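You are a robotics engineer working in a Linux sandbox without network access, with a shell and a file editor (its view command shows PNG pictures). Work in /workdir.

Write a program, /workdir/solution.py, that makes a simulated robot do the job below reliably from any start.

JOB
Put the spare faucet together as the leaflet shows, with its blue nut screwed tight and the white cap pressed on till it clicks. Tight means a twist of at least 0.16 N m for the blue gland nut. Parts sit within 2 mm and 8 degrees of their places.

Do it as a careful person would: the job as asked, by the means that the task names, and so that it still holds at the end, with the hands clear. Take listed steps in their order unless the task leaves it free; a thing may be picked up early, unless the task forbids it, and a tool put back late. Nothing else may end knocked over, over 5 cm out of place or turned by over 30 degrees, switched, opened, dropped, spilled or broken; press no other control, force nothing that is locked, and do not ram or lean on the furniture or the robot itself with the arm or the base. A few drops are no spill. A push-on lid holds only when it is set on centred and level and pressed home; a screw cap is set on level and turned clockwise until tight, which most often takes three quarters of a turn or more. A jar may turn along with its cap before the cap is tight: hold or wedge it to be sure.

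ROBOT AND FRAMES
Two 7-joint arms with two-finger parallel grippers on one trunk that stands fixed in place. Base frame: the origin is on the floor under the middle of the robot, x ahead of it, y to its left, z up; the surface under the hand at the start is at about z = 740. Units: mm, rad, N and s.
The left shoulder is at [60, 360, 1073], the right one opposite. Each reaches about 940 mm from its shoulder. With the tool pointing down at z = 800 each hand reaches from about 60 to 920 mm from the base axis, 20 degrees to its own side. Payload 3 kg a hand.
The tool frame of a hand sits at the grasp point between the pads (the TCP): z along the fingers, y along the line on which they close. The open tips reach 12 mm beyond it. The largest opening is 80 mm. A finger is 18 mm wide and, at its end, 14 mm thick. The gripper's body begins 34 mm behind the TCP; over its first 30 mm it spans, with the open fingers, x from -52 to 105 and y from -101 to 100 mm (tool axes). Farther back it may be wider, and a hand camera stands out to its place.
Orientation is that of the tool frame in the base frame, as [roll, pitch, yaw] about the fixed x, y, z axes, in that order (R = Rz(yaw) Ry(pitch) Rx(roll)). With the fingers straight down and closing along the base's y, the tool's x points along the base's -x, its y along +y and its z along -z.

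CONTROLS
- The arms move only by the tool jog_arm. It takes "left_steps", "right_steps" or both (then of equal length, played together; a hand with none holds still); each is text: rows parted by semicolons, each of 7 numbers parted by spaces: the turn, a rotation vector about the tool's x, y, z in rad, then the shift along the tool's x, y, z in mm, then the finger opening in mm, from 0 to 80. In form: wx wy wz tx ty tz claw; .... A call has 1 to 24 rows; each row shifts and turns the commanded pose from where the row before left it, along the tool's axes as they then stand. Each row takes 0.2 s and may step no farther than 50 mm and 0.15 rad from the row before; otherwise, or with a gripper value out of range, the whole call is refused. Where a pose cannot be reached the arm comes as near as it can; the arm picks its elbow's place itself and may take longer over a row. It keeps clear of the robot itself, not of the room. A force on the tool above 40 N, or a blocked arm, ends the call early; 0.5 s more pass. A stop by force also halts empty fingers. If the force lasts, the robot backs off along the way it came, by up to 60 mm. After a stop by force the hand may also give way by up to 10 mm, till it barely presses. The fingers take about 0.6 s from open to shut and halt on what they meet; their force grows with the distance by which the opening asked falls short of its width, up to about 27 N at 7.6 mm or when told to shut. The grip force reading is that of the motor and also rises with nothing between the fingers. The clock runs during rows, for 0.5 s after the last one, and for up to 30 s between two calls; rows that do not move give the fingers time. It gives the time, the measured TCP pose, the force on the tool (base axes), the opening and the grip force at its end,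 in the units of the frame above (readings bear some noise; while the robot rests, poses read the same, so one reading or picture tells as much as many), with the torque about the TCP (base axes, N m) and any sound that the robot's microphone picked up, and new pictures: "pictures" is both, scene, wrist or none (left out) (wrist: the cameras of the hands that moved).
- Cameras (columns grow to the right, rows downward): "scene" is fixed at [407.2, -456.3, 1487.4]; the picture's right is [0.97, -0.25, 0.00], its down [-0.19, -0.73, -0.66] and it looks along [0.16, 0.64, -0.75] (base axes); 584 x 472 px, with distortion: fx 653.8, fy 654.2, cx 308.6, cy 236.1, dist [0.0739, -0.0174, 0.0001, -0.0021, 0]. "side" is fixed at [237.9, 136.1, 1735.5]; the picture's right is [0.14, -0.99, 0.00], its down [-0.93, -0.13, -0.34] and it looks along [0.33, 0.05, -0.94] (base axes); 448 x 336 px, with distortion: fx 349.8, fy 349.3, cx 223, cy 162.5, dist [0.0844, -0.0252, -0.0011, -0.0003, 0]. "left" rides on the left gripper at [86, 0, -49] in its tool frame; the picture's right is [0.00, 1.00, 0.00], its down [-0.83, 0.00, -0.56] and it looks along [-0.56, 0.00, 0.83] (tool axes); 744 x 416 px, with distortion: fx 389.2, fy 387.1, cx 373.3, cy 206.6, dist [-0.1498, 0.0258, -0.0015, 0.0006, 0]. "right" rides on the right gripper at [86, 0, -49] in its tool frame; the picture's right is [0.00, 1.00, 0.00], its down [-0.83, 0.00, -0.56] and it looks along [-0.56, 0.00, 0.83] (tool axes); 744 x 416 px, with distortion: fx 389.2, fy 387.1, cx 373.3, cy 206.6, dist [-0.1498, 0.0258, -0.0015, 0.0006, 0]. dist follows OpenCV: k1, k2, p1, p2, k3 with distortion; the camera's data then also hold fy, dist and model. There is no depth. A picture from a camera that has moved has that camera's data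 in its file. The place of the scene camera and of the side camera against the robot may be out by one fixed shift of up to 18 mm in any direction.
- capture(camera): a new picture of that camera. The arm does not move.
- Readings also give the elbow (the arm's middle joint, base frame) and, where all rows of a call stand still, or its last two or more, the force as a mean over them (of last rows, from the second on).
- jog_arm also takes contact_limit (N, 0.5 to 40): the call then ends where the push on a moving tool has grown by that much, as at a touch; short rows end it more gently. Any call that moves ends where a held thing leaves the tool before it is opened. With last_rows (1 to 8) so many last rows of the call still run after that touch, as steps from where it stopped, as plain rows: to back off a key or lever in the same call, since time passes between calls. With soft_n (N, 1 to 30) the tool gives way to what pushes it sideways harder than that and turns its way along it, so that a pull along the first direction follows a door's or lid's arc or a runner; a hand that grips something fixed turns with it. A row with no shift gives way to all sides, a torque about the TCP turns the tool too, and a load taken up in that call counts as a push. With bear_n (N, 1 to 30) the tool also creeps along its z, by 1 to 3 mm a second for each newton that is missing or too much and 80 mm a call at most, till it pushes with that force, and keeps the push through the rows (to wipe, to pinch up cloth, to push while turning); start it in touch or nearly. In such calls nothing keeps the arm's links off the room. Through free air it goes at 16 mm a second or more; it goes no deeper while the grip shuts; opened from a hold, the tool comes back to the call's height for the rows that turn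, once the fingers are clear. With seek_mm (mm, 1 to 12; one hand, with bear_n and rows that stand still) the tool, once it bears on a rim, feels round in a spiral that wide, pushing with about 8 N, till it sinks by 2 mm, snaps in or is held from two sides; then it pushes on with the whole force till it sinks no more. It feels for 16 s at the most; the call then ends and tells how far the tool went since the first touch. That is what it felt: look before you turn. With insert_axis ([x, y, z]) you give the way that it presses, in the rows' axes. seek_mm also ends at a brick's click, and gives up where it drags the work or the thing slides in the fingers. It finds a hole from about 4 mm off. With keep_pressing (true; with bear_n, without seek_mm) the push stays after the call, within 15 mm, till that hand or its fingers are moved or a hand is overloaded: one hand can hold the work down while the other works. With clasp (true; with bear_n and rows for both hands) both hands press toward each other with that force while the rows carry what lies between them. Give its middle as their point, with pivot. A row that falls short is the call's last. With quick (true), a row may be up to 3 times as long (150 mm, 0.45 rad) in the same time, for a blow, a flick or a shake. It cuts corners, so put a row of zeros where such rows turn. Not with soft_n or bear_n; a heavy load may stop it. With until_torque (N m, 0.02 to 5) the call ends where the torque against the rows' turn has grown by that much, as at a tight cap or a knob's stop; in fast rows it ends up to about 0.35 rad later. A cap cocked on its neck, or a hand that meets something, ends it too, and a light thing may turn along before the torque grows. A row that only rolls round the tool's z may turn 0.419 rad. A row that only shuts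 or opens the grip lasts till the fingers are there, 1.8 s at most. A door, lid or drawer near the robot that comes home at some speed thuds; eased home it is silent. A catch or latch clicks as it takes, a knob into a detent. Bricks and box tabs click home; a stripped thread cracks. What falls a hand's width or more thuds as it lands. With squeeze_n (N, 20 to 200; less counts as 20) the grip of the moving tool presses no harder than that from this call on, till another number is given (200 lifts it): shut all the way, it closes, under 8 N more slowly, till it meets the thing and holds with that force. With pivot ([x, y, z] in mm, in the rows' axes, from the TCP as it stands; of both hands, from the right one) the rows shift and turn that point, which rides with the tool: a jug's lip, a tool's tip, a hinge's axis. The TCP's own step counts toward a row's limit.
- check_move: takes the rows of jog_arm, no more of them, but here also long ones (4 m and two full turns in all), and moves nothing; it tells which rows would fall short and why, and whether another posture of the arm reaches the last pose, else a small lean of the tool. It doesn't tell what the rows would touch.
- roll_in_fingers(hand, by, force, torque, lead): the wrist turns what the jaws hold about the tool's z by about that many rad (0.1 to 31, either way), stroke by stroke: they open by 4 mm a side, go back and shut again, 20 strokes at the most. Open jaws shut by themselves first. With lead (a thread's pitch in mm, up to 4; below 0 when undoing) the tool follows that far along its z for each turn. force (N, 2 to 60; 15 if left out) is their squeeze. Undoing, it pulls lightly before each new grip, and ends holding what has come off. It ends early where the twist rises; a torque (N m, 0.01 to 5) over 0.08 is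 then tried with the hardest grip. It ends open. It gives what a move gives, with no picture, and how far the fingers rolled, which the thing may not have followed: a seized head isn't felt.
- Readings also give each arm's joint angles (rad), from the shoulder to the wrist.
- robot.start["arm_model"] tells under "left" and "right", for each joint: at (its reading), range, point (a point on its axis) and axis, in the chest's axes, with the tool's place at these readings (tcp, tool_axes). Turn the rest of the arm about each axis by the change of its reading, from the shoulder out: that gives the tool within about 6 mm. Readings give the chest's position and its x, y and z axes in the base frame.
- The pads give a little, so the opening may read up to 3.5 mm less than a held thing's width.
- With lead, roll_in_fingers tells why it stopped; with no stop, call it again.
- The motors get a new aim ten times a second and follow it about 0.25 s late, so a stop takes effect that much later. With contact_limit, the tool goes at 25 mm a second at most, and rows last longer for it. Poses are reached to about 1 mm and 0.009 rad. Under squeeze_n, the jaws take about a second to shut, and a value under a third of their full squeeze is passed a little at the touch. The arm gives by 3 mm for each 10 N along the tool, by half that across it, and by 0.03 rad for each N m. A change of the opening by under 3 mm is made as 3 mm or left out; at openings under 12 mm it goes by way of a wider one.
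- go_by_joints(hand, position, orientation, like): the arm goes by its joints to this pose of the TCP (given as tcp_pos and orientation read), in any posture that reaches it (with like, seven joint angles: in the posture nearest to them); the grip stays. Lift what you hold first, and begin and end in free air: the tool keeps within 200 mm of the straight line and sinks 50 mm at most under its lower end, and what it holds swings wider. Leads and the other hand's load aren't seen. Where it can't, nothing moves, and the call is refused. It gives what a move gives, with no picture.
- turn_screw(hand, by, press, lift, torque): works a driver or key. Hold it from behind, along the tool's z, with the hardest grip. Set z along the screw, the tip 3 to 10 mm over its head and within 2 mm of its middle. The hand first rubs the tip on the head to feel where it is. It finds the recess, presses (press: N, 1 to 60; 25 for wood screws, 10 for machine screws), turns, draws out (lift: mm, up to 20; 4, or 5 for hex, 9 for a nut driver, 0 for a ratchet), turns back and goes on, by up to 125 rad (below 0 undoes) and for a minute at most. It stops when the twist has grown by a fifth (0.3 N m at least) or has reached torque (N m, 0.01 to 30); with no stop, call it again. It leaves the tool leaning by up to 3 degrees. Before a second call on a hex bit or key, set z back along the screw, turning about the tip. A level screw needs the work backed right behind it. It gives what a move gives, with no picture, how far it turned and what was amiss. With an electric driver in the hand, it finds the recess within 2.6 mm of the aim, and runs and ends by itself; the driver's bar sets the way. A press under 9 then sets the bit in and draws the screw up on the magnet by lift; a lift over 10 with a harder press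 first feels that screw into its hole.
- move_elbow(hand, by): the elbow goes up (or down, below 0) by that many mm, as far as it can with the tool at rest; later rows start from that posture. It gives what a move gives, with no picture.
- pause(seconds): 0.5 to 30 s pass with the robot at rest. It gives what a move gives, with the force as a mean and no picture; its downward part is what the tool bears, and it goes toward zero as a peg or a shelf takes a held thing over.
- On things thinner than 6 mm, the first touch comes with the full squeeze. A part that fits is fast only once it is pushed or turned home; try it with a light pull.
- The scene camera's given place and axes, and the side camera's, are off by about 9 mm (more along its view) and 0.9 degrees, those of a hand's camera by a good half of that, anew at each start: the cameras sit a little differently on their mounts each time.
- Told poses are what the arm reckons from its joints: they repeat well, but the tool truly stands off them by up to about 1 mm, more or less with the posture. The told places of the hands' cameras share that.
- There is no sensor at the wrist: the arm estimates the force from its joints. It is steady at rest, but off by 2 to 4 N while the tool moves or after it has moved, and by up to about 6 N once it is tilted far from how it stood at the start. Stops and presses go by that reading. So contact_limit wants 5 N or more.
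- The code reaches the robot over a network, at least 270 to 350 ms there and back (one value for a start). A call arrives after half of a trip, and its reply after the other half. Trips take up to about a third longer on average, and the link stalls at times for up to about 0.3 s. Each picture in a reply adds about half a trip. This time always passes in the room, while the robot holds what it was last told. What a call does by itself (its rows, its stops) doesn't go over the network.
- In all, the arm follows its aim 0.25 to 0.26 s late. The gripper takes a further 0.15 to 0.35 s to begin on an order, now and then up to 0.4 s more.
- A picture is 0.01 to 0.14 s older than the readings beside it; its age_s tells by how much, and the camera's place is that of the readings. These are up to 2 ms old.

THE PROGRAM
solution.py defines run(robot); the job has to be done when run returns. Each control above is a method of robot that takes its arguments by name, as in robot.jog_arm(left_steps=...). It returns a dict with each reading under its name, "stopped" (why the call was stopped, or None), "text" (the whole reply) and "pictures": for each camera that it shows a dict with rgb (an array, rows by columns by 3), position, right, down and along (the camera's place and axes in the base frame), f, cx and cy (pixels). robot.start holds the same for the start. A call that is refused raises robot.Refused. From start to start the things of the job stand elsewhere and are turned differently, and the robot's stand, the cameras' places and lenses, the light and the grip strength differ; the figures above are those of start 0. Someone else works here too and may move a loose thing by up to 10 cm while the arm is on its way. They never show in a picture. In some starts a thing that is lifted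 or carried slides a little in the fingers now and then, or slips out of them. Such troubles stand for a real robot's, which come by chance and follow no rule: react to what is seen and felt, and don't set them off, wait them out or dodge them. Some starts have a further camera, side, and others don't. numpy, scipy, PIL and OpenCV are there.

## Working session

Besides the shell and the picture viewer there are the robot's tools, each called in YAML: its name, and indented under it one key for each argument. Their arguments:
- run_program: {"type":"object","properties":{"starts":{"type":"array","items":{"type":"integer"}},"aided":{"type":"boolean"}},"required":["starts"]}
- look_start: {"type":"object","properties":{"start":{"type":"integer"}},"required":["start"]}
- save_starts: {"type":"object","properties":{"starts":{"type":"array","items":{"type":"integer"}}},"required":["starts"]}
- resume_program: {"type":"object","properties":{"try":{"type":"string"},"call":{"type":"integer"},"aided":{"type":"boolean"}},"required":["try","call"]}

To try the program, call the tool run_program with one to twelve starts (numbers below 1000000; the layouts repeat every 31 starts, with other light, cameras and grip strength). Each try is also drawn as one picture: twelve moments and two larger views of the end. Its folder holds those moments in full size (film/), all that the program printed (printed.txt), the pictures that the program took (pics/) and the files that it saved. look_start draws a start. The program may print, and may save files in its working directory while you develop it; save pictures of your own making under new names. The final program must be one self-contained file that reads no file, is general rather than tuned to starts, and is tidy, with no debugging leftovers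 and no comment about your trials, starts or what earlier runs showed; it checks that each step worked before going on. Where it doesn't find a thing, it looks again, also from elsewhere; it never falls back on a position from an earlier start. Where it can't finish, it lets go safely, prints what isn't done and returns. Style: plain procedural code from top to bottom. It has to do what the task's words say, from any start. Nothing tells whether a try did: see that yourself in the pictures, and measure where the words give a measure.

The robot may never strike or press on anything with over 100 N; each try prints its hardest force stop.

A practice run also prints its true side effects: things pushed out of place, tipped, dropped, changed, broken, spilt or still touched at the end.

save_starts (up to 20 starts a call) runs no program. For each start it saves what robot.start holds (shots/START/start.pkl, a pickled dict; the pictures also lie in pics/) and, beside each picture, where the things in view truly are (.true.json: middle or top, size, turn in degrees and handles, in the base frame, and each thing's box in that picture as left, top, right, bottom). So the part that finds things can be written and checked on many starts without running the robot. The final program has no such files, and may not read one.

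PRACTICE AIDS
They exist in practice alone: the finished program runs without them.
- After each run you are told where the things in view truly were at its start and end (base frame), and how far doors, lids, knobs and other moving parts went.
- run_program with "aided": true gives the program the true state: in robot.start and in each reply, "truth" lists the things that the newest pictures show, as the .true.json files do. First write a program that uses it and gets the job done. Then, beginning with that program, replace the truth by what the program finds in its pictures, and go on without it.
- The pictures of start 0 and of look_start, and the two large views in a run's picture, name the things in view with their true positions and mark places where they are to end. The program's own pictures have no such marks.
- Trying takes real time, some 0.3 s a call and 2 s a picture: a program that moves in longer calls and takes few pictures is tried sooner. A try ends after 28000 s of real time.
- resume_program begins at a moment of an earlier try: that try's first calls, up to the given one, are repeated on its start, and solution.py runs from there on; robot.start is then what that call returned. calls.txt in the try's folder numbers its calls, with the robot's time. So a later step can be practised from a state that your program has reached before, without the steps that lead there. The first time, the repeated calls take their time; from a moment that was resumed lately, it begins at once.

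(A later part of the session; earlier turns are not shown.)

```bash
cd /workdir && sed -n 420,900p solution.py
```

```text
def placed(points, pose):
    return points @ spin(pose[3]).T + pose[:3]


def solve_mount(sights):
    """The camera's mount, and the place of the one thing that all these fits show."""
    last = sights[-1]['pose']

    def errors(x):
        seen = [misfit(mounted(s['cam'], x), s['points'] + (*x[6:], last[2]), s['edges']) for s in sights]
        return np.concatenate(seen + [x[:3] / (3.2, 3.2, 7.5), x[3:6] / 0.0053])

    x = least_squares(errors, np.r_[np.zeros(6), last[:2]], loss='soft_l1', f_scale=0.5,
                      x_scale=[1, 1, 1, 0.01, 0.01, 0.01, 1, 1]).x
    return x[:6], np.r_[x[6:], last[2:]], np.mean(np.abs(errors(x)))


def calibrate(hand, pose, find):
    """Look at one thing from several sides, which gives both its pose and the camera's mount.

    find(cam, pose) fits the thing to a picture. Returns its pose and the pictures.
    """
    ahead, sights = bearing(hand, pose) / 2, []
    for offset, turn in [((0, 0, 170), 0), ((0, 0, 110), 0), ((-20, -50, 80), 0), ((0, 0, 70), -75), ((0, 0, 70), 75),
                         ((0, 50, 60), 0), ((0, 0, 45), 0)]:
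        travel(hand, drawn_in(hand, pose[:3] + offset, ahead + turn, 0), ahead + turn, 0)
        sight = find(shoot(hand), pose)
        if sight['quality'] > 0.35:
            sights.append(sight)
            mount, pose, error = solve_mount(sights)
            world[hand]['mount'] = mount
    if len(sights) < 5 or error > 1.0:
        world[hand]['mount'] = np.zeros(6)
        raise Trouble(f'the looks of the {hand} camera do not agree')
    world[hand]['calibrated'] = True
    return pose, [mounted(sight['cam'], mount) for sight in sights]


# ---------------------------------------------------------------- the faucet

def on_axis(height):
    """The point on the bore's axis that high over the rim."""
    return world['bore'] + (0, 0, height)


def ring_kernel(inner, outer):
    radius = np.hypot(*np.mgrid[-22:23, -22:23])
    ring = np.clip(radius - inner + 0.5, 0, 1) * np.clip(outer - radius + 0.5, 0, 1)
    return (ring / ring.sum()).astype(np.float32)


def spot_bore(cam):
    """The likeliest place of an orange ring with a dark inside at the rim's height, and its score."""
    grid = level_grid((520, -120), (400, 480), 1.0, RIM)
    tones = sample(cam['tones'], project(cam, grid))
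    orange = colour_masks(tones)['brass'].astype(np.float32)
    slope = np.array(np.gradient(cv2.GaussianBlur(tones[..., 0], (0, 0), 0.7)))
    slope /= np.hypot(*slope) + 0.04
    out = np.mgrid[-22:23, -22:23] / (np.hypot(*np.mgrid[-22:23, -22:23]) + 1e-6)
    edge = sum(cv2.filter2D(slope[k], -1, (ring_kernel(14.8, 16.6) * out[k]).astype(np.float32)) for k in (0, 1))
    score = edge * cv2.filter2D(orange, -1, ring_kernel(13, 17.5)) ** 2
    best = np.unravel_index(score.argmax(), score.shape)
    return score[best], grid[best]


def rim_outline(cam, pose):
    """The rim's far outer edge, by its colour, and its near inner edge, by its brightness."""
    away = heading(cam, pose[:3])
    (far, far_out), (near, near_out) = arc(17.05, 0, away, 75), arc(15.5, 0, away + 180, 75)
    mix = np.repeat([[-0.01, 0, 0.01], [0.01, 0.007, 0]], 40, axis=0)
    return np.vstack([far, near]), np.vstack([far_out, near_out]), cam['soft'], mix


def slide_outline(cam, pose, outline, span):
    """The pose within span of this one at which the outline lies on the most edges."""
    points, out, image, mix = outline(cam, pose)
    points, out = placed(points, pose), out @ spin(pose[3]).T
    count = int(4 * span) + 1
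    shifts = level_grid((-span, -span), (count, count), 0.5, 0).reshape(-1, 1, 3)
    outer, inner = (sample(image, project(cam, points + shifts + side * out)) for side in (0.6, -0.6))
    score = np.tanh(np.sum((outer - inner) * mix, axis=2) / 0.1).mean(axis=1)
    return pose + np.r_[shifts[score.argmax(), 0], 0]


def measure_bore(cam, pose):
    return fit_edges(cam, slide_outline(cam, pose, rim_outline, 14), rim_outline, (4, 2.5, 2))


def direction_of(cams, colour, radius, height):
    """The direction and the width of the widest thing that sticks out from the bore's axis in this colour."""
    points = arc(radius, height, 0, 179.5, 360)[0] + world['bore']
    there = np.mean([colour_masks(sample(cam['tones'], project(cam, points)))[colour] for cam in cams], axis=0) > 0.8
    runs = ndimage.label(ndimage.binary_closing(np.tile(there, 3), iterations=2))[0]
    widest = np.flatnonzero(runs == 1 + np.argmax(np.bincount(runs, minlength=2)[1:]))
    return wrap(np.sum(widest - 179.5) / max(len(widest), 1)), np.radians(len(widest)) * radius


def on_faucet(points):
    return placed(np.asarray(points), (*world['bore'][:2], TABLE, world['spout'] + 180))


def near_plate(p, margin):
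    q = (p[:2] - world['bore'][:2]) @ spin(world['spout'] + 180)[:2, :2]
    return np.all((q > PLATE[0, :2] - margin) & (q < PLATE[1, :2] + margin))


def faucet_pieces(margin=0.0):
    ball = np.vstack([arc(np.cos(up), np.sin(up), 0, 171, 20)[0] for up in np.radians([-65, -30, 0, 30, 65])])
    return [on_faucet(ball * (radius + margin) + (x, 0, z)) for x, z, radius in FAUCET]


def faucet_points():
    plate = level_grid(PLATE[0], (27, 25), 5.0, PLATE[1, 2]).reshape(-1, 3)
    return np.vstack(faucet_pieces() + [on_faucet(plate)])


def under_faucet():
    """Points round the space under the faucet, from where nothing can go straight up."""
    return on_faucet(np.vstack([arc(radius, z, 0, 171, 20)[0] + (x, 0, 0)
                                for x, top, radius in FAUCET for z in np.arange(5, top, 9)]))


def map_obstacles(cams):
    """Points on all that stands on the table besides the loose parts.

    What hides the wood is taken to rise away from the robot as steeply as the leaflet's stand.
    """
    grid = level_grid(MAP_CORNER, MAP_SIZE, CELL, TABLE)
    bare, hidden = np.zeros((2, *MAP_SIZE), bool)
    for cam in cams:
        pixels = project(cam, grid)
        seen = sample(~fingers_in(cam), pixels) > 0.9
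        covered = sample(not_wood(cam['tones']), pixels) > 0.5
        bare |= seen & ~covered
        hidden |= seen & covered
    x, y, _ = np.moveaxis((grid - world['bore']) @ spin(world['spout'] + 180), -1, 0)
    hidden &= ~bare & ~((x > -110) & (x < 120) & (np.abs(y) < 62))
    for name, part in world['parts'].items():
        for point in part_points(name, part)[::7]:
            hidden &= np.hypot(*np.moveaxis(grid[..., :2] - point[:2], -1, 0)) > 15
    hidden = ndimage.binary_opening(ndimage.binary_closing(hidden, iterations=2), iterations=2)
    depth = np.zeros(MAP_SIZE)
    for row in range(1, MAP_SIZE[0]):
        depth[row] = (depth[row - 1] + CELL) * hidden[row]
    height = np.where(hidden, np.clip(1.75 * depth, 25, 330), 0)
    height[:, np.sum(hidden, axis=0) * CELL > 400] = 330
    lowest = ndimage.minimum_filter(height, 3)
    points = [grid[(height >= z) & (lowest < z)] + (0, 0, z) for z in np.arange(5, 331, 10)]
    world['fixed'] = np.vstack(points + [faucet_points()])
    world['bare'] = bare


def fingers_in(cam):
    """Where the picture shows the hand's own open fingers."""
    rows, columns = np.mgrid[:cam['tones'].shape[0], :cam['tones'].shape[1]]
    side = np.abs(columns - cam['matrix'][0, 2])
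    return (rows > 0.72 * len(rows) + np.maximum(0, side - 250) * 0.5) & (side > 105)


# ---------------------------------------------------------------- the loose parts

def handle_edge(side, z, first, last):
    x = np.linspace(first, last, 20)
    return np.c_[x, side * np.interp(x, *HANDLE[:2]), np.full(20, z)]


def part_pieces(name, tipped):
    """The part as convex pieces, each given by points on its edges. Tipped by 90, its top points along x."""
    pieces = [np.vstack([arc(radius, z, 0, 180, 37)[0] for z in ends]) for radius, *ends in PARTS[name]['drums']]
    if name == 'lever':
        pieces.append(np.vstack([handle_edge(side, z, 0, HANDLE[0][-1]) for side in (-1, 1) for z in (0, HANDLE[2])]))
    if tipped == 90:
        middle, angle = (26, 103.5) if name == 'spindle' else (pieces[0][:, 2].mean(), 90)
        pieces = [Rotation.from_euler('y', angle, degrees=True).apply(piece - (0, 0, middle)) for piece in pieces]
        lowest = np.vstack(pieces)[:, 2].min()
        pieces = [piece - (0, 0, lowest) for piece in pieces]
    return pieces


def part_points(name, part):
    return placed(np.vstack(part_pieces(name, part['tipped'])), part['pose'])


def silhouette(cam, pieces, corner, shape):
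    mask = np.zeros(shape, np.uint8)
    for piece in pieces:
        piece = piece[(piece - cam['position']) @ cam['axes'][:, 2] > 5]
        if not len(piece):
            continue
        hull = cv2.convexHull((project(cam, piece) - corner).astype(np.float32))
        cv2.fillConvexPoly(mask, np.round(hull * 16).astype(np.int32), 1, shift=4)
    return mask > 0


def match_blob(cam, name, tipped, blob, corner, hidden):
    """Put the part where what would be seen of it covers the blob best; the score is their overlap."""
    pixels = np.argwhere(blob)[:, ::-1] + corner
    middle = pixels.mean(axis=0)
    pieces, yaws = part_pieces(name, tipped), [0.0]
    if name == 'strainer':                # its polished sides mirror the wood
        pieces = [pieces[0][pieces[0][:, 2] > 21] if tipped == 90 else pieces[0] * (1, 1, 0.3) + (0, 0, 8.4)]
    if name == 'seat ring':               # the wood outshines its edge
        blob = ndimage.binary_dilation(blob, np.ones((3, 3)))
    if tipped == 90 and name == world['fallen']:
        yaws = range(0, 360 if name == 'spindle' else 180, 4)
    elif tipped == 90:
        yaws = world['parts'][name]['pose'][3:]
    elif name == 'lever':
        yaws = long_axis(on_level(cam, pixels[::3], TABLE + 6)) + np.array([0, 180])
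    place = on_level(cam, middle, TABLE + 10)[0]
    pose, matches = np.r_[place[:2], TABLE + PLATE[1, 2] * near_plate(place, 0), 0], []
    for yaw in yaws:
        pose = np.r_[pose[:3], yaw]
        for _ in range(2 if tipped == 90 and matches else 4):
            whole = silhouette(cam, [placed(piece, pose) for piece in pieces], corner, blob.shape)
            mask = whole & ~hidden
            if not mask.any():
                break
            ends = on_level(cam, [middle, np.argwhere(mask)[:, ::-1].mean(axis=0) + corner], TABLE + 8)
            pose[:2] += (ends[0] - ends[1])[:2]
        score = np.sum(mask & blob) / (np.sum(mask | blob) + 0.3 * np.sum(whole & hidden))
        matches.append(dict(name=name, score=score, pose=pose, tipped=tipped))
    return max(matches, key=lambda match: match['score'])


def candidates(colour, place):
    """The loose parts that a blob at this place may be, each with the way it is tipped."""
    for name in world['todo']:
        known = world['parts'].get(name, dict(pose=place, tipped=0))
        if PARTS[name]['colour'] == colour and np.linalg.norm(known['pose'][:2] - place[:2]) < 130:
            for tipped in (0, 90) if name == world['fallen'] and name != 'lever' else [known['tipped']]:
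                yield name, tipped


def changes(cam, first):
    """Where the picture differs from an earlier one that was taken from the same pose."""
    pixels = np.indices(cam['tones'].shape[1::-1]).T
    before = sample(first['tones'], project(first, on_level(cam, pixels, TABLE + 5)).reshape(pixels.shape))
    before += np.median(cam['tones'] - before, axis=(0, 1))
    low, high = (extreme(before, np.ones((3, 3))) for extreme in (cv2.erode, cv2.dilate))
    return (np.maximum(low - cam['tones'], cam['tones'] - high).max(axis=2) > 0.1) & ~fingers_in(cam)


def spot_parts(cam, first=None):
    """The best match for each blob that has wood around it or, failing that, is new against the first picture."""
    found, other = [], not_wood(cam['tones'])
    faucet, plate = (silhouette(cam, pieces, (0, 0), other.shape) for pieces in
                     (faucet_pieces(4), [on_faucet(list(itertools.product(*(PLATE + [[-3], [3]]).T)))]))
    new, masks = changes(cam, first) if first else True, colour_masks(cam['tones'])
    masks['grey'] &= ~ndimage.binary_dilation(ndimage.binary_opening(masks['blue'], iterations=2), iterations=4)
    for colour, mask in masks.items():
        hidden = faucet | plate if colour == 'grey' and not first else faucet
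        mask = ndimage.binary_fill_holes(ndimage.binary_closing(mask & new & ~hidden, iterations=2))
        mask = ndimage.binary_opening(mask & ~hidden)
        labels, _ = ndimage.label(mask)
        for label, box in enumerate(ndimage.find_objects(labels), 1):
            if any(s.start < 4 or s.stop > size - 4 for s, size in zip(box, mask.shape)):
                continue
            box = tuple(slice(max(0, s.start - 40), s.stop + 40) for s in box)
            blob, corner = labels[box] == label, np.array([box[1].start, box[0].start])
            middle = np.argwhere(blob)[:, ::-1].mean(axis=0) + corner
            place = on_level(cam, middle, TABLE + 8)[0]
            scale = ((place - cam['position']) @ cam['axes'][:, 2]) / cam['matrix'][0, 0]
            area = blob.sum() * scale ** 2
            around = ndimage.binary_dilation(blob, iterations=7) & ~ndimage.binary_dilation(blob, iterations=3)
            wood = around & ~other[box]
            apart = wood.sum() > 0.6 * np.sum(around & ~faucet[box] & ~plate[box])
            if not (150 < area < 3500 and (apart or first) and np.linalg.norm(place - world['bore']) < 480):
                continue
            matches = [match_blob(cam, name, tipped, blob, corner, hidden[box])
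                       for name, tipped in candidates(colour, place) if name == world['fallen'] or not first]
            light = cam['tones'][box][..., 0]
            for match in matches if colour == 'grey' and not first else []:
                odd = np.percentile(light[blob], 75) - np.percentile(light[wood], 75) - PARTS[match['name']]['tone'][0]
                match['score'] -= 2 * max(0, abs(odd) - (0.45 if match['tipped'] else 0.25))
            for match in matches if colour != 'brass' and np.any(around & faucet[box]) else []:
                match['score'] -= 0.2 * (match['tipped'] == 90)       # half hidden, it only seems to lie on its side
            found += sorted(matches, key=lambda match: match['score'])[-1:]
    return found


def top_outline(name):
    """The edges of the part that stand out against the table: the far side of its top, and the handle."""
    def outline(cam, pose):
        radius, _, top = PARTS[name]['drums'][0]
        away = heading(cam, pose[:3]) - pose[3]
        points, out = arc(radius, top, away, 75)
        if name == 'spindle':
            keep = np.abs(np.linspace(-75, 75, len(points))) > 32
            points, out = points[keep], out[keep]
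        if name == 'lever':
            near, near_out = arc(radius, 0.5, away + 180, 70)
            points, out = np.vstack([points, near]), np.vstack([out, near_out])
            points, out = points[out[:, 0] < 0.3], out[out[:, 0] < 0.3]
            aside = (cam['position'] - pose[:3]) @ spin(pose[3])[:, 1]
            for side in (-1, 1):
                points = np.vstack([points, handle_edge(side, 0.5 if side * aside > 7 else HANDLE[2], 22, 56)])
                out = np.vstack([out, [(0, side, 0)] * 20])
        tone = np.array(PARTS[name]['tone'])
        mix = tone * (0.15, 1, 1)
        return points, out, cam['tones'], -mix / (mix @ tone)
    return outline


def disc_windows(cam, foot, percent):
    """The direction in which a disc's two windows lie; they make up the darkest percent of its middle."""
    grid = level_grid((-11, -11), (89, 89), 0.25, 11)
    grid = grid[np.hypot(grid[..., 0], grid[..., 1]) < 11]
    light = sample(cam['tones'], project(cam, grid + foot))[:, 0]
    return long_axis(grid[light <= np.percentile(light, percent)])


def measure_part(cam, name, guesses):
    """The exact pose of a part that stands close to the camera, near one of these poses."""
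    outline = top_outline(name)
    sights = [fit_edges(cam, slide_outline(cam, pose, outline, 5), outline, (4, 2.5, 2)) for pose in guesses]
    sight = max(sights, key=lambda sight: sight['quality'])
    if name == 'disc':
        sight['pose'][3] = disc_windows(cam, sight['pose'][:3], 17)
    return sight


def upside_down(cam, name, pose):
    """Upside down, the lever is smooth where its ribs should be, and the others show holes or a hollow."""
    first, last, limit = FACES[name]
    top, yaw = (HANDLE[2], pose[3]) if name == 'lever' else (PARTS[name]['drums'][0][2], heading(cam, pose[:3]))
    strip = placed(level_grid((first, -3), (int(4 * (last - first)) + 1, 25), 0.25, top), np.r_[pose[:3], yaw])
    light = ndimage.gaussian_filter1d(sample(np.log(cam['soft'].sum(axis=2) + 18), project(cam, strip)), 6, axis=1)
    rough = np.std(light - ndimage.gaussian_filter1d(light, 6, axis=0)) > limit
    return rough != (name == 'lever')


def same_place(one, other):
    return np.linalg.norm(one['pose'][:2] - other['pose'][:2]) < 18


def note_parts(cams):
    """Keep the best sighting of each loose part, with one part to a place, and return these by name."""
    best = {}
    for match in sorted((match for cam in cams for match in spot_parts(cam)), key=lambda match: -match['score']):
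        if match['score'] > 0.6 and not any(same_place(match, other) for other in best.values()):
            best.setdefault(match['name'], match)
    for name, part in best.items():
        if part['tipped'] == 90 and name != 'spindle':        # its outline is the same from both ends
            before = world['parts'].get(name, part)['pose'][3]
            part['pose'][3] = before + wrap(part['pose'][3] - before, 180)
        world['parts'][name] = part
    return best


def survey(shift, turn):
    """Pictures of the whole work area from the left hand."""
    cams, world['left']['opening'] = [], 80
    for x, y, lean in [(740, 20, -4), (760, 330, -10), (520, 330, -18), (520, -60, -16)]:
        target = (x + shift[0], y + shift[1], TABLE)
        p, yaw, lean = view_pose(target, 400, 0.7 * bearing('left', target) + turn, lean)
        travel('left', drawn_in('left', p, yaw, lean), yaw, lean)
        cams.append(shoot('left'))
    return cams


# ---------------------------------------------------------------- choosing a grip

def clearance(points, p, yaw, lean, opening):
    """How near the hand in this pose comes to any of the points, up to 60."""
    half = opening / 2
    finger = [[(-9, half, -8), (9, half + 15, TIP)], [(-11, half, -34), (11, half + 28, -8)]]
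    x, y, z = (frame(yaw, lean).T @ (points - p).T).astype(np.float32)
    low, high = np.float32(finger + HAND).transpose(1, 2, 0)[..., None]
    gaps = (np.maximum(np.maximum(low[k] - q, q - high[k]), 0) for k, q in enumerate((x, np.abs(y), z)))
    return float(np.sqrt(sum(gap * gap for gap in gaps).min(initial=60 ** 2)))


def obstacles(but=None, near=None):
    others = [part_points(name, part)[::3] for name, part in world['parts'].items() if name != but]
    points = np.vstack([world['fixed']] + others)
    return points if near is None else points[np.linalg.norm(points[:, :2] - near[:2], axis=1) < 300]


def unmap(name):
    """A part that the first looks missed stands in the map as a small obstacle of its own; take that out."""
    gaps = cdist(world['fixed'][:, :2], part_points(name, world['parts'][name])[::3, :2]).min(axis=1)
    if gaps.min() < 5 and not np.any((gaps > 45) & (gaps < 55)):
        world['fixed'] = world['fixed'][gaps > 45]


def hidden_share(name, p, yaw, lean):
    """How much of the part's rim the faucet hides from the camera of a hand in this pose."""
    radius, _, top = PARTS[name]['drums'][0]
    camera = p + frame(yaw, lean) @ CAMERA
    rim = arc(radius, top, 0, 165, 12)[0] + world['parts'][name]['pose'][:3] - camera
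    others = world['faucet'] - camera
    along = others @ rim.T / np.sum(rim ** 2, axis=1)
    aside = np.sum(others ** 2, axis=1)[:, None] - along ** 2 * np.sum(rim ** 2, axis=1)
    return np.mean(np.any((aside < 4 ** 2) & (along < 1), axis=0))


def over_tips(lean):
    """The height of the TCP over the lowest corner of the fingertips."""
    return TIP * np.cos(np.radians(lean)) + 8.5 * np.sin(np.radians(abs(lean)))


def fitting_yaw(name, turned):
    """The hand's yaw over the faucet when it holds the part turned by so much against itself."""
    middle = bearing('left', world['bore']) if world['lean'] else 0
    if name == 'disc':                    # its windows lie across the spout
        return middle + wrap(world['spout'] + 90 - turned - middle, 180)
    if name == 'lever':
        return wrap(world['spout'] - turned)
    return wrap(world['spout'], 90) if name == 'spindle' else 0.0


def possible_grips(name):
    """Ways to hold the part, whatever the room: the place of the fingertips against it, the hand's
    yaw and lean, the lean to set it down with, the width held and a price for being awkward."""
    yaw, tipped = world['parts'][name]['pose'][3], world['parts'][name]['tipped']
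    width, tips, radius = PARTS[name]['width'], PARTS[name]['tips'], PARTS[name]['drums'][0][0]
    leans = {world['lean'], 0, 9, 16, 24, 31, -12, -24, -34, -42, -49}
    turns, lowest = range(0, 360, 10), tips if name == 'spindle' else 2
    if tipped == 90:
        turns = (yaw, yaw + 180)
        tips = lowest = 2 if name == 'spindle' else max(2, radius - 9)
    if tipped and name == 'lever':        # stood on the end of its handle, it topples the right way up
        yield (0, 0, lowest), yaw, 32, -80, width, -100
    elif tipped:                          # rocking the hand turns the part by a quarter
        for turn in turns[:1] if tipped == 90 and name in ('spindle', *FACES) else turns:
            yield (0, 0, lowest), turn, -48, 32, width, -100
    if tipped == 90:                      # gripped askew, it turns itself in line
        turns = [yaw + turn for turn in range(0, 360, 20) if name != 'spindle' or abs(wrap(turn, 180)) <= 20]
    if name == 'lever':                   # by its handle, or by its hub; far askew, a finger pushes the handle round
        for lean, end in itertools.product(leans, (0, 180)):
            yield 40 * spin(yaw)[:, 0] + (0, 0, 1.5), yaw + end, lean, lean, 14, 20 + abs(lean)
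            for turn in (0, 8, -8, 18, -18):
                yield (0, 0, tips), yaw + end + turn, lean, lean, width, abs(lean) + 0.3 * abs(turn)
            for turn in (28, -28, 38, -38, 48, -48):
                yield spin(yaw + turn) @ (-4, 0, tips), yaw + end + turn, lean, lean, width + 1.5, abs(lean) + abs(turn)
    else:
        for lean, turn in itertools.product(leans, turns):
            steep = abs(lean) > STEEP
            for back in (0, 8 if name == 'spindle' else 5)[:1 + (steep and tipped != 90)]:
                place = (0, 0, lowest if steep else tips) - back * np.sign(lean) * spin(turn)[:, 0]
                awkward = abs(lean + 30) + 3 * abs(wrap(turn - yaw, 180)) if tipped == 90 else abs(lean) + 2 * back
                yield place, turn, lean, lean, width, awkward


def over_grip(grip, height):
    """The place that high over the grip on the hand's way in, which slants with a steep lean."""
    back = 0.85 * height * np.tan(np.radians(grip['lean'])) * (abs(grip['lean']) > STEEP)
    return grip['p'] + spin(grip['yaw']) @ (-back, 0, height)


def reachable_grips(name):
    """The grips that a hand can reach, with their prices. A direct one takes the part straight on to the faucet."""
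    part, grips = world['parts'][name], list(possible_grips(name))
    if part.get('rough'):
        grips = [grip for grip in grips if grip[2] == grip[3]]
    if near_plate(part['pose'], 40) and part['pose'][2] == TABLE:          # shallow grips clear the plate
        grips += [((*tips[:2], PLATE[1, 2] + 2.6), *rest, price + 150) for tips, *rest, price in grips if tips[2] < 7]
    for (tips, yaw, lean, release, width, price), hand in itertools.product(grips, SHOULDER):
        p = part['pose'][:3] + tips + (0, 0, over_tips(lean))
        middle = bearing(hand, p) - 40 * SIDE[hand]
        yaw = middle + wrap(yaw - middle)
        grip = dict(hand=hand, p=p, yaw=yaw, lean=lean, release=release, width=width)
        if not (in_reach(hand, p, yaw, lean) and in_reach(hand, over_grip(grip, 55), yaw, lean)):
            continue
        final = fitting_yaw(name, wrap(part['pose'][3] - yaw))
        usual = np.allclose(tips, (0, 0, PARTS[name]['tips'])) and not (part['tipped'] or part.get('rough'))
        grip['direct'] = (hand == 'left' and lean == world['lean'] and usual and not near_plate(part['pose'], 10)
                          and abs(final) <= 70 and in_reach(hand, on_axis(40), final, lean))
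        price += 0.15 * abs(final) if grip['direct'] else 100 + 15 * (hand == 'right')
        price += 0.1 * abs(yaw - bearing(hand, p))
        price += 60 * sum(same_grip(grip, failed, 25) for failed in world['failed'])
        price -= 60 * under_way(grip)
        for gap, dearer in [(17, 0), (10, 25)]:
            yield dict(grip, price=price + dearer, opening=width + gap)


def room_for(grip, points):
    """The least clearance on the hand's way in and as it shuts. Where that way begins, nothing may be over the hand."""
    room = 60
```

```bash
cd /workdir && sed -n 900,1470p solution.py
```

```text
    room = 60
    for height, fingers in [(0, 'opening'), (55, 'opening'), (0, 'width'), (18, 'opening'), (36, 'opening')]:
        if room > 0:
            among = np.vstack([points, world['under']]) if height == 55 else points
            room = min(room, clearance(among, over_grip(grip, height), grip['yaw'], grip['lean'], grip[fingers]))
    return room


def choose_grip(name):
    """The cheapest grip, with a price also on being short of room or of sight; None if there is none."""
    points, best = obstacles(name, world['parts'][name]['pose']), None
    for grip in sorted(reachable_grips(name), key=lambda grip: grip['price']):
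        if best and grip['price'] >= best['price']:
            break
        room = room_for(grip, points)
        if room > 2.5 - under_way(grip):
            grip['price'] += 3 * max(0, 20 - room) + 20 * max(0, 8 - room)
            grip['price'] += 250 * hidden_share(name, over_grip(grip, 40), grip['yaw'], grip['lean'])
            if not best or grip['price'] < best['price']:
                best = grip
    return best


def same_grip(one, other, angle):
    return (one['hand'] == other['hand'] and np.linalg.norm(one['p'][:2] - other['p'][:2]) < 8
            and abs(one['yaw'] - other['yaw']) < angle and abs(one['lean'] - other['lean']) < angle / 2)


def under_way(grip):
    """Whether the hand already stands on its way in to this grip."""
    arm = dict(world[grip['hand']], hand=grip['hand'])
    return same_grip(dict(grip, p=over_grip(grip, arm['p'][2] - grip['p'][2])), arm, 3)


def way_out(name, grip):
    """The shortest shift over the table after which the hand can take the part back along its way in."""
    points, own = obstacles(name, grip['p']), part_points(name, world['parts'][name])[::3]
    tall = points[points[:, 2] > TABLE + 22]
    tall -= np.clip(tall[:, 2:] - own[:, 2].max(), 0, 55) * (over_grip(grip, 1) - grip['p'])      # as the part passes
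    for far, direction in itertools.product(range(0, 100, 6), range(0, 360, 30)):
        shift = spin(direction) @ (far, 0, min(far, 3))
        if (cdist(tall[:, :2], (own + shift)[:, :2]).min(initial=99) > 5
                and room_for(dict(grip, p=grip['p'] + shift, opening=grip['width']), points) > 1.4
                and all(clearance(points, grip['p'] + share * shift, grip['yaw'], grip['lean'], grip['width']) > 1.4
                        for share in (0.33, 0.67))):
            return shift
    raise Trouble('it is hemmed in')


# ---------------------------------------------------------------- taking and setting down

def search(name):
    """Look for the part all over the table, from other places each time.

    Lying on or against something of its colour, it shows only as a change, which gives a rough place.
    """
    world['fallen'] = name
    for shift, turn in SURVEYS:
        if name in note_parts(survey(shift, turn)):
            return
    matches = []
    for first in world['first']:
        travel('left', *first['stance'])
        matches += spot_parts(shoot('left'), first)
    matches = [match for match in matches
               if match['score'] > 0.45 and not any(same_place(match, part) for part in world['parts'].values())]
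    if not matches:
        raise Lost(f'the {name} is nowhere to be seen')
    world['parts'][name] = dict(max(matches, key=lambda match: match['score']), rough=True)


def look_closely(cam, name):
    """Spot and measure the part in a picture. A fit counts for less where the part was not also spotted."""
    before, spotted = world['parts'][name], note_parts([cam])
    seen = name in spotted
    replaced = not seen and any(same_place(before, other) for other in spotted.values())
    if world['parts'][name]['tipped'] == 90 or replaced:
        return dict(quality=float(seen))
    sight = measure_part(cam, name, [world['parts'][name]['pose'], before['pose']][:1 + seen])
    sight['quality'] -= 0.15 * (not seen)
    if sight['quality'] > 0.35:
        world['parts'][name]['pose'] = sight['pose']
    return sight


def inspect(name):
    """Find out how a part lies that may have fallen: on its side from straight above, upside down from a slant."""
    hand, place = 'left', world['parts'][name]['pose'][:3]
    az = bearing(hand, place)
    p, yaw, lean = view_pose(place, 180, az - (180 if distance(hand, place) > 700 else 90), -32)
    world[hand]['opening'] = 80
    travel(hand, drawn_in(hand, p, yaw, lean), yaw, lean)
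    note_parts([shoot(hand)])
    world['fallen'] = None
    if world['parts'][name]['tipped'] == 90 or name not in FACES:
        return
    for turn in (0, -60, 60, -120, -180):
        p = world['parts'][name]['pose'][:3] + (0, 0, 50)
        travel(hand, drawn_in(hand, p, az + turn, 0), az + turn, 0)
        cam = shoot(hand)
        sight = look_closely(cam, name)
        if sight['quality'] > 0.45:
            world['parts'][name]['tipped'] = 180 * upside_down(cam, name, sight['pose'])
            return


def approach(name):
    """Bring a hand over the part, until two looks agree on how to grip it or its place can be had only roughly."""
    grip, looks, unclear = None, 0, []
    for count in range(12):
        if name not in world['parts']:
            search(name)
            if any(same_place(world['parts'][name], part) for part in unclear):
                world['parts'][name]['rough'] = True
        rough = world['parts'][name].get('rough')
        if name == world['fallen'] and not rough:
            inspect(name)
        unmap(name)
        last, grip = grip, choose_grip(name)
        if not grip:
            raise Trouble('no hand can get at it')
        hand = grip['hand']
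        looks = looks + 1 if last and same_grip(grip, last, 5) else 0
        if looks == 2 and np.linalg.norm(grip['p'] - last['p']) < 3:
            return grip
        if last and not looks and count > 2:          # a grip given up grows dearer, so that the choice comes to rest
            world['failed'].append(last)
        if looks:
            looks = 1
            low = 22 + grip['lean'] + max(0, world[hand]['mount'][2])
            move_exactly(hand, over_grip(grip, low if grip['direct'] else 50), grip['yaw'])
        else:
            world['failed'].append(grip)
            if not (world[hand].get('calibrated') or world['parts'][name]['tipped'] == 90 or rough):
                calibrate(hand, world['parts'][name]['pose'], lambda cam, _: look_closely(cam, name))
            world[hand]['opening'] = grip['opening']
            travel(hand, over_grip(grip, 55), grip['yaw'], grip['lean'])
            world['failed'].pop()
        if rough:
            return grip
        if look_closely(shoot(hand), name)['quality'] <= 0.35:
            unclear.append(world['parts'].pop(name))
            grip = None
    raise Trouble('it was not seen clearly')


def square_spindle(p):
    """Shut the fingers on the spindle's square, which turns it in line with them unless they jam on its corners."""
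    hand, points = 'left', obstacles('spindle', p)
    yaw, lean, opening = (world[hand][key] for key in ('yaw', 'lean', 'opening'))
    lower(hand, p)
    for turn in (0, 30, -30):
        if turn and not (in_reach(hand, p, yaw + turn, lean) and clearance(points, p, yaw + turn, lean, opening) > 2.5):
            continue
        move_exactly(hand, p, yaw + turn)
        square = abs(set_fingers(hand, 0) - SQUARE) < 1
        if square and turn:
            move(hand, p, yaw)
        set_fingers(hand, opening)
        if square:
            return
    raise Trouble('its square could not be turned')


def grasp(name, grip):
    """Go down on the part and shut the fingers. One that is not held as expected has to be set down and looked at."""
    hand, p, part = grip['hand'], grip['p'], world['parts'][name]
    lower(hand, p)
    width = set_fingers(hand, 0)
    if not 4 < width < 2 * PARTS[name]['drums'][0][0] + 2:
        set_fingers(hand, grip['opening'])
        raise Trouble('the fingers did not shut on it')
    unsure = part.get('rough') or abs(width - grip['width']) > 2.5
    if unsure:
        grip = dict(grip, width=width, release=grip['lean'], direct=False)
    if unsure or part['tipped'] or near_plate(p, 10):
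        world['fallen'] = name
    del world['parts'][name]
    here, axes = measured(hand)
    world['held'] = dict(grip, name=name, tipped=part['tipped'], turned=part['pose'][3] - grip['yaw'],
                         offset=(part['pose'][:3] - here) @ axes * (1, 0, 1),
                         points=(part_points(name, part) - here) @ axes)


def take(name):
    """Grip the part and lift it. Returns whether it can go straight on to the faucet."""
    grip = approach(name)
    world['failed'].append(grip)
    hand, p, out = grip['hand'], grip['p'], way_out(name, grip)
    world[hand]['retreat'] = over_grip(grip, 55)
    move(hand, over_grip(grip, 22), grip['yaw'])
    if name == 'spindle' and grip['direct']:          # held by its square: turned in the bore, it drags the disc
        p = p + (0, 0, 14)
        square_spindle(p)
        grip = dict(grip, p=p, width=SQUARE)
    grasp(name, grip)
    world['failed'].clear()
    if out.any():
        move(hand, p + (0, 0, 3))
        move(hand, p + out)
    retreat = world[hand].pop('retreat')
    if abs(grip['lean']) > STEEP:
        move(hand, retreat + out)
    rise(hand)
    return world['held']['direct']


def let_go():
    held = world.pop('held')
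    set_fingers(held['hand'], held['width'] + 17)
    rise(held['hand'])


def free_spots():
    """Bare places on the table within the left hand's easy reach, the roomiest first."""
    grid = level_grid(MAP_CORNER, MAP_SIZE, CELL, TABLE)[::4, ::4]
    bare = ndimage.distance_transform_edt(np.pad(world['bare'], 1))[1:-1:4, 1:-1:4] * CELL
    near = np.linalg.norm(grid - world['bore'], axis=2) < 400
    spots = grid[(bare > 45) & near & (np.abs(distance('left', grid) - 630) < 100)]
    points = obstacles()
    gaps = cdist(spots[:, :2], points[:, :2]) - 60 * (points[:, 2] > TABLE + 30)
    far = np.linalg.norm(spots - on_axis(-105) + (170, 0, 0), axis=1)
    return spots[np.argsort(0.05 * far - np.minimum(gaps.min(axis=1), 100))]


def landings():
    """Poses of the hand that put the held part on a free spot, each with how the part then lies."""
    held = world['held']
    hand, name, lean = held['hand'], held['name'], held['release']
    tipped, turned = held['tipped'], held['turned']
    if lean != held['lean']:
        tipped, turned = (0, 180) if name == 'lever' else (tipped - 90, 0)
    for spot, turn in itertools.product(free_spots(), (0, 40, -40, 80, -80)):
        yaw = az = bearing(hand, spot)
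        if lean < -60:
            yaw -= 90 * SIDE[hand]
        elif name == 'lever' or tipped:
            wanted = bearing('left', spot) - 90 if tipped else world['spout']
            yaw += SIDE[hand] * np.clip(wrap(SIDE[hand] * (wanted - turned - az) + 40) - 40, -170, 100)
        yaw += turn
        axes = frame(yaw, lean)
        p = spot - np.r_[(axes @ held['offset'])[:2], min((held['points'] @ axes[2]).min(), -over_tips(lean) - 3)]
        if (in_reach(hand, p, yaw, lean) and distance(hand, wrist_at(p, yaw, lean)) > 450
                and clearance(obstacles(name, p), p, yaw, lean, held['width'] + 17) > 15):
            yield p, yaw, dict(pose=np.r_[spot, yaw + turned], tipped=tipped)


def set_down():
    """Put the held part on a free spot, where the next grip is a good one."""
    held, choices = world['held'], []
    hand, name = held['hand'], held['name']
    for p, yaw, part in itertools.islice(landings(), 40):
        world['parts'][name] = part
        choices.append(((choose_grip(name) or dict(price=np.inf))['price'], p, yaw, part))
        if choices[-1][0] < 60:
            break
    if not choices:
        raise Trouble('there is no free spot on the table')
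    _, p, yaw, world['parts'][name] = min(choices, key=lambda choice: choice[0])
    travel(hand, p + (0, 0, 15), yaw, held['release'])
    move(hand, p - (0, 0, 1), step=2, contact_limit=6)
    let_go()


# ---------------------------------------------------------------- fitting a part

def tcp_for(height, yaw):
    """The TCP that puts the held part's foot on the bore's axis, that high over the rim."""
    return on_axis(height) - frame(yaw, world['lean']) @ world['held']['offset']


def press(force, **options):
    """Push down with this force; returns how far the hand sank."""
    before = measured('left')[0][2]
    jog('left', [[0] * 6] * 6, bear_n=force, **options)
    adopt_pose('left')
    return before - world['left']['p'][2]


def press_cap():
    for force in (14, 20, 26):
        if 'snap' not in world['heard']:
            press(force)
    if 'snap' not in world['heard']:
        raise Trouble('it did not click')


def touch_top(height, yaw):
    """Bring the shut fingertips down on to what ends that high over the rim; returns where the TCP should then be."""
    hand, top = 'left', on_axis(height + TIP)
    world[hand]['opening'] = 0
    travel(hand, top + (0, 0, 14), yaw, world['lean'])
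    move(hand, top - (0, 0, 3), step=1.5, contact_limit=7)
    return top


def put_on(name):
    """Bring the held part down the bore's axis, as far as it goes or the fingers can follow it."""
    hand, part = 'left', PARTS[name]
    top = 0 if 'spindle' in world['todo'] else SPINDLE_TOP
    goal = -4 if name == 'nut' else max(part['seat'], 0.8 - part['tips'])
    yaw = fitting_yaw(name, world['held']['turned'])
    travel(hand, tcp_for(top + 12, yaw), yaw, world['lean'])
    move_exactly(hand, tcp_for(top + 2, yaw))
    aim = tcp_for(goal, yaw)
    move(hand, aim - (0, 0, 0 if goal > part['seat'] and name != 'nut' else 2), step=1.5, contact_limit=7)
    short = measured(hand)[0][2] - aim[2]
    for options in ({}, {'seek_mm': 3}, {'seek_mm': 3}):          # feeling round at the bottom would turn the disc
        if short > 2.5:
            short -= press(8, **options)
    if short > (2.5 if top == 0 and name != 'spindle' else 7):
        raise Trouble('it does not go in')
    if name == 'cap':
        press_cap()
    let_go()


def look_at_faucet(back, height, turn=0):
    """A picture from this far beside the bore's axis and this high over the rim, or the nearest in reach."""
    hand = 'left'
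    az = bearing(hand, world['bore'])
    for nearer, yaw in itertools.product(range(0, 200, 4), (turn, az + 45, az + 80)):
        p = on_axis(height) - spin(yaw) @ (back, 0, 0) - frame(yaw, 0) @ eye(hand) - spin(az) @ (nearer, 0, 0)
        if in_reach(hand, p, yaw, 0):
            travel(hand, p, yaw, 0)
            return shoot(hand)
    raise Trouble('the faucet is out of reach')


def lever_error():
    """How far the lever's handle points off the spout, or None if there is no handle."""
    direction, width = direction_of([look_at_faucet(90, 160)], 'blue', 52, PARTS['lever']['seat'] + 5)
    return wrap(direction - world['spout']) if 10 < width < 25 else None


def shows_top(cam, name):
    """Whether the picture of the faucet shows the part's top where it belongs."""
    part, away = PARTS[name], heading(cam, world['bore'])
    radius, _, top = part['drums'][0]
    if name == 'strainer':
        points = np.vstack([arc(r, 1.5, away, 80)[0] for r in (3, 5, 7)])
    else:
        points = arc(0.8 * radius, top, away + 180 * (part['seat'] > -15), 70)[0]
    tones = sample(cam['tones'], project(cam, points + on_axis(part['seat'])))
    rim = sample(cam['tones'], project(cam, arc(16.3, 0, away, 110)[0] + world['bore']))
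    light, grey = tones[:, 0] - np.median(rim[:, 0]), tones[:, 2] - tones[:, 1]
    matches = {'strainer': light + grey > -1.85, 'seat ring': grey - light > 1.4, 'disc': light + grey > -0.8}
    return np.mean(matches.get(name, colour_masks(tones)[part['colour']])) > 0.6


def finger_over_bore(height):
    """Bring one fingertip over the bore; returns the TCP that puts it on the axis, that high over the rim."""
    hand, yaw = 'left', bearing('left', world['bore']) + 20
    p = on_axis(height) - frame(yaw, world['lean']) @ FINGER
    world[hand]['opening'] = 30
    travel(hand, p + (0, 0, 25 - height), yaw, world['lean'])
    return p


def clear_mouth(name):
    """A part that has stuck in the bore's mouth goes back to the table or, if too deep to grip, is pushed on.

    Returns whether it may be in its place.
    """
    hand, lean = 'left', world['lean']
    cam = look_at_faucet(70, 100)
    wall = np.vstack([arc(15.5, -depth, heading(cam, world['bore']), 55)[0] for depth in (2, 5, 8)])
    if np.mean(colour_masks(sample(cam['tones'], project(cam, wall + world['bore'])))['brass']) > 0.8:
        return True
    world['parts'][name] = dict(pose=np.r_[on_axis(-14), 0], tipped=90, rough=True)
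    grip = dict(hand=hand, p=on_axis(over_tips(lean) + 1.5), yaw=0, lean=lean, opening=45)
    world[hand]['opening'] = grip['opening']
    travel(hand, grip['p'] + (0, 0, 25), 0, lean)
    try:
        grasp(name, grip)
    except Trouble:
        del world['parts'][name]
        move(hand, finger_over_bore(-16), step=1.5, contact_limit=18)
        return True
    set_down()
    return False


def seen_in_place(name):
    if name == 'lever':
        return lever_error() is not None
    deep = PARTS[name]['seat'] < -15
    if deep and name != 'spindle' and not clear_mouth(name):
        return False
    view = (30, 125) if deep else (60, 140)
    return any(shows_top(look_at_faucet(*view, turn), name) for turn in (0, -50))


def align_disc():
    """Turn the disc in the bore under one finger, until its windows lie across the spout."""
    hand = 'left'
    for allowed in (3, 3, 4, 5, 6):
        windows = disc_windows(look_at_faucet(30, 125), on_axis(PARTS['disc']['seat']), 9)
        error = wrap(windows - world['spout'] - 90, 180)
        if abs(error) < allowed:
            return
        lower(hand, finger_over_bore(PARTS['disc']['seat'] + 14))
        press(6)
        twist = world[hand]['axes'].T @ (0, 0, -np.radians(np.clip(1.2 * error, -40, 40)) / 6)
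        jog(hand, [[*twist, 0, 0, 0]] * 6, bear_n=6, pivot=FINGER.tolist())
        adopt_pose(hand)
    raise Trouble('its windows do not lie across the spout')


def seat_spindle():
    """Press the parts home through the spindle, whose height tells if they all lie flat."""
    hand, top = 'left', touch_top(SPINDLE_TOP, fitting_yaw('spindle', 0))
    for force in (12, 25):
        press(force)
        high = world[hand]['p'][2] - top[2]
        if high < 1.8:
            break
    move_exactly(hand, top + (0, 0, 14))
    if not -6 < high < 2.5:
        raise Trouble('the parts in the bore do not stack up to their height')
    set_fingers(hand, 24)
    square_spindle(top - (0, 0, 17))


def screw_nut():
    """Turn the nut down by quarter turns, until twice in a row it holds against more twist than is asked for."""
    hand, lean = 'left', world['lean']
    p, yaw = on_axis(over_tips(lean)), bearing(hand, world['bore']) + 45
    world[hand]['opening'] = 54
    travel(hand, p + (0, 0, 25), yaw, lean)
    lower(hand, p)
    held = 0
    for _ in range(20):
        move_exactly(hand, p, yaw, lean)
        set_fingers(hand, 0)
        stopped = move(hand, p - (0, 0, 1), yaw - 90, until_torque=0.3)
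        turned = yaw - world[hand]['yaw']
        world['screwed'] += turned
        held = held + 1 if stopped and turned < 35 else 0
        set_fingers(hand, 54)
        if held == 2:
            break
    if held < 2 or world['screwed'] < 800:
        raise Trouble('the nut did not run down and tighten')


def straighten_lever():
    """Shut the fingers on the handle over the spout until it points along it."""
    hand = 'left'
    for allowed in (3, 4, 6):
        error = lever_error()
        if error is None:
            break
        if abs(error) < allowed:
            return
        world[hand]['opening'] = 70
        p = on_axis(PARTS['lever']['seat'] - 2 + TIP) + 45 * spin(world['spout'])[:, 0]
        travel(hand, p + (0, 0, 25), wrap(world['spout'], 180), 0)
        lower(hand, p)
        set_fingers(hand, 14)
        set_fingers(hand, 40)
    raise Trouble('the lever does not point along the spout')


def finish_cap():
    """A cap that came out of the fingers on the lever has still to be pressed home."""
    if 'snap' not in world['heard']:
        touch_top(PARTS['cap']['seat'] + PARTS['cap']['drums'][-1][2], 0)
        press_cap()
    straighten_lever()


FINISH = {'disc': align_disc, 'spindle': seat_spindle, 'nut': screw_nut, 'lever': straighten_lever, 'cap': finish_cap}


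def recover():
    """Get the hands free and up after a step that failed. The part in question has to be found anew."""
    for name in world['todo'][:1]:
        world['parts'].pop(name, None)
    for hand in SHOULDER:
        opening = world['reply'][hand + '_opening']
        if 'held' not in world and opening > world[hand]['opening'] + 2:
            set_fingers(hand, opening + 10)
        if 'retreat' in world[hand]:
            move(hand, world[hand].pop('retreat'))
        rise(hand)
        if abs(world['reply'][hand + '_joint angles'][4]) > 1.8:
            unwind(hand)
    if 'held' in world:
        if world['reply'][world['held']['hand'] + '_opening'] > world['held']['width'] - 5:
            set_down()
        else:
            let_go()


def persist(task, step, tries):
    """Do the step with the first of these arguments, and with the next whenever it fails."""
    for count, arguments in enumerate(tries):
        try:
            if count:
                recover()
            return step(*arguments)
        except Trouble as trouble:
            print(f'{task}: {trouble}')
    raise Lost(f'{task} failed {len(tries)} times')


def fit(name):
    """Fetch the part and put it on, unless a try that was cut short has left it in its place."""
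    if name not in world['parts'] and world['brought'] == name and seen_in_place(name):
        return
    for _ in range(6):
        if take(name):
            break
        set_down()
    else:
        raise Trouble('it could not be brought to lie as needed')
    world.update(brought=name, heard='')
    put_on(name)
    if not seen_in_place(name):
        raise Trouble('it is not in its place')


def prepare(shift, turn):
    """Find the faucet, the parts and what is in the way."""
    cams = survey(shift, turn)
    rough = max((spot_bore(cam) for cam in cams), key=lambda spot: spot[0])[1]
    p, yaw, lean = view_pose(rough, 260, bearing('left', rough), 0)
    travel('left', drawn_in('left', p, yaw, lean), yaw, lean)
    bore, close = calibrate('left', np.r_[spot_bore(shoot('left'))[1], 0], measure_bore)
    world['bore'] = bore[:3]
    world['spout'], width = direction_of(close, 'brass', 45, -30)
    if not 8 < width < 50:
        raise Trouble('the spout was not seen')
    world['faucet'], world['under'] = np.vstack(faucet_pieces()), under_faucet()
    cams = [mounted(cam, world['left']['mount']) for cam in cams]
    world['first'] = cams + [cam for cam in close if cam['stance'][0][2] > RIM + 65]
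    note_parts(cams)
    map_obstacles(cams)
    aslant = bearing('left', bore) + 46
    world['lean'] = next((lean for lean in range(20) if in_reach('left', on_axis(CARRY - RIM), aslant, lean)), 20)


def withdraw():
    recover()
    for hand in ('right', 'left'):
        park(hand)


def run(robot):
    world.clear()
    world.update(robot=robot, reply=robot.start, parts={}, todo=list(PARTS), failed=[], fixed=np.zeros((0, 3)),
                 brought=None, fallen=None, screwed=0.0, heard='')
    for hand in SHOULDER:
        world[hand] = dict(opening=80.0, mount=np.zeros(6))
        adopt_pose(hand)
    try:
        persist('finding the faucet', prepare, SURVEYS)
        for name in PARTS:
            persist(f'fitting the {name}', fit, [[name]] * 8)
            if name in FINISH:
                persist(f'finishing the {name}', FINISH[name], [[]] * 3)
            world['todo'].remove(name)
            fitted = dict(pose=np.r_[on_axis(PARTS[name]['seat']), world['spout']], tipped=0)
            world['fixed'] = np.vstack([world['fixed'], part_points(name, fitted)[::2]])
    except (Lost, robot.Refused) as reason:
        print(f'Not done: {", ".join(world["todo"])} ({reason})')
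    try:
        persist('moving the hands clear', withdraw, [[]] * 3)
    except (Lost, robot.Refused) as reason:
        print(f'The hands are not clear ({reason})')
```

```bash
cd /workdir && cat runs/069_start6037/printed.txt; echo ------; cat runs/069_start6039/printed.txt; echo -----; cat runs/069_start6027/printed.txt; python dev/t_end.py 069
```

```text
fitting the strainer: stopped in row 6 (left hand): the held thing left the tool; the commanded pose is now the measured one
fitting the strainer: stopped in row 7 (left hand): the held thing left the tool; the commanded pose is now the measured one
fitting the strainer: stopped in row 4 (left hand): the held thing left the tool; the commanded pose is now the measured one
fitting the strainer: stopped in row 6 (left hand): the held thing left the tool; the commanded pose is now the measured one
fitting the strainer: stopped in row 5 (left hand): the held thing left the tool; the commanded pose is now the measured one
fitting the seat ring: stopped in row 7 (left hand): the held thing left the tool; the commanded pose is now the measured one
fitting the lever: the looks of the right camera do not agree
fitting the lever: stopped in row 6 (left hand): the held thing left the tool; the commanded pose is now the measured one
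------
fitting the disc: it is not in its place
-----
fitting the strainer: stopped in row 1 (left hand): the held thing left the tool; the commanded pose is now the measured one
fitting the lever: stopped in row 6 (left hand): the held thing left the tool; the commanded pose is now the measured one
```

View /workdir/dev/m.png

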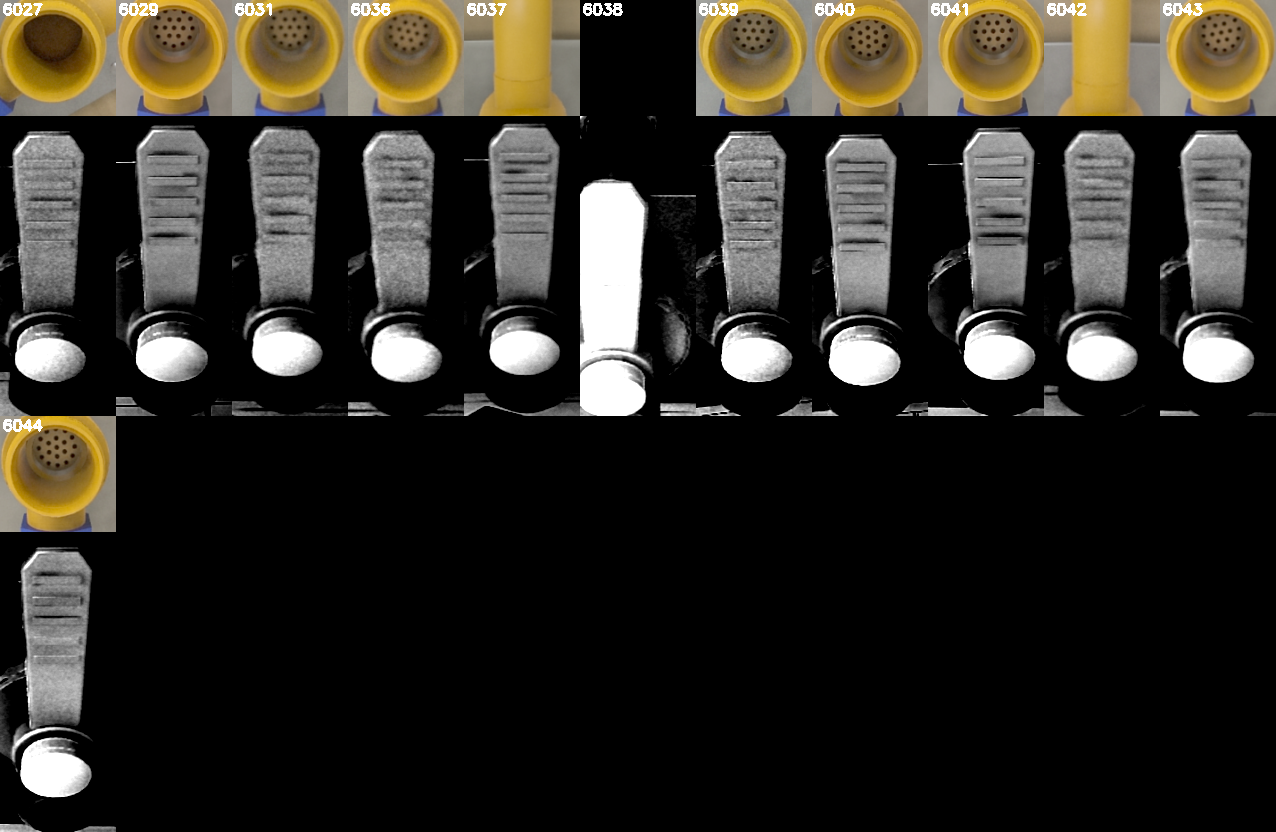

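```bash
cd /workdir && ls runs/069_start6037 && wc -l runs/069_start6037/calls.txt && grep -n -i "left the tool" runs/069_start6037/calls.txt | cut -c1-220; sed -n 1,5p runs/069_start6037/calls.txt | cut -c1-250
```

```text
calls.txt
film
film.png
pics
printed.txt
solution.py
985 runs/069_start6037/calls.txt
1 1.5 s jog_arm
2 3.1 s jog_arm
3 4.7 s jog_arm
4 5.7 s move_elbow
5 7.3 s jog_arm
```

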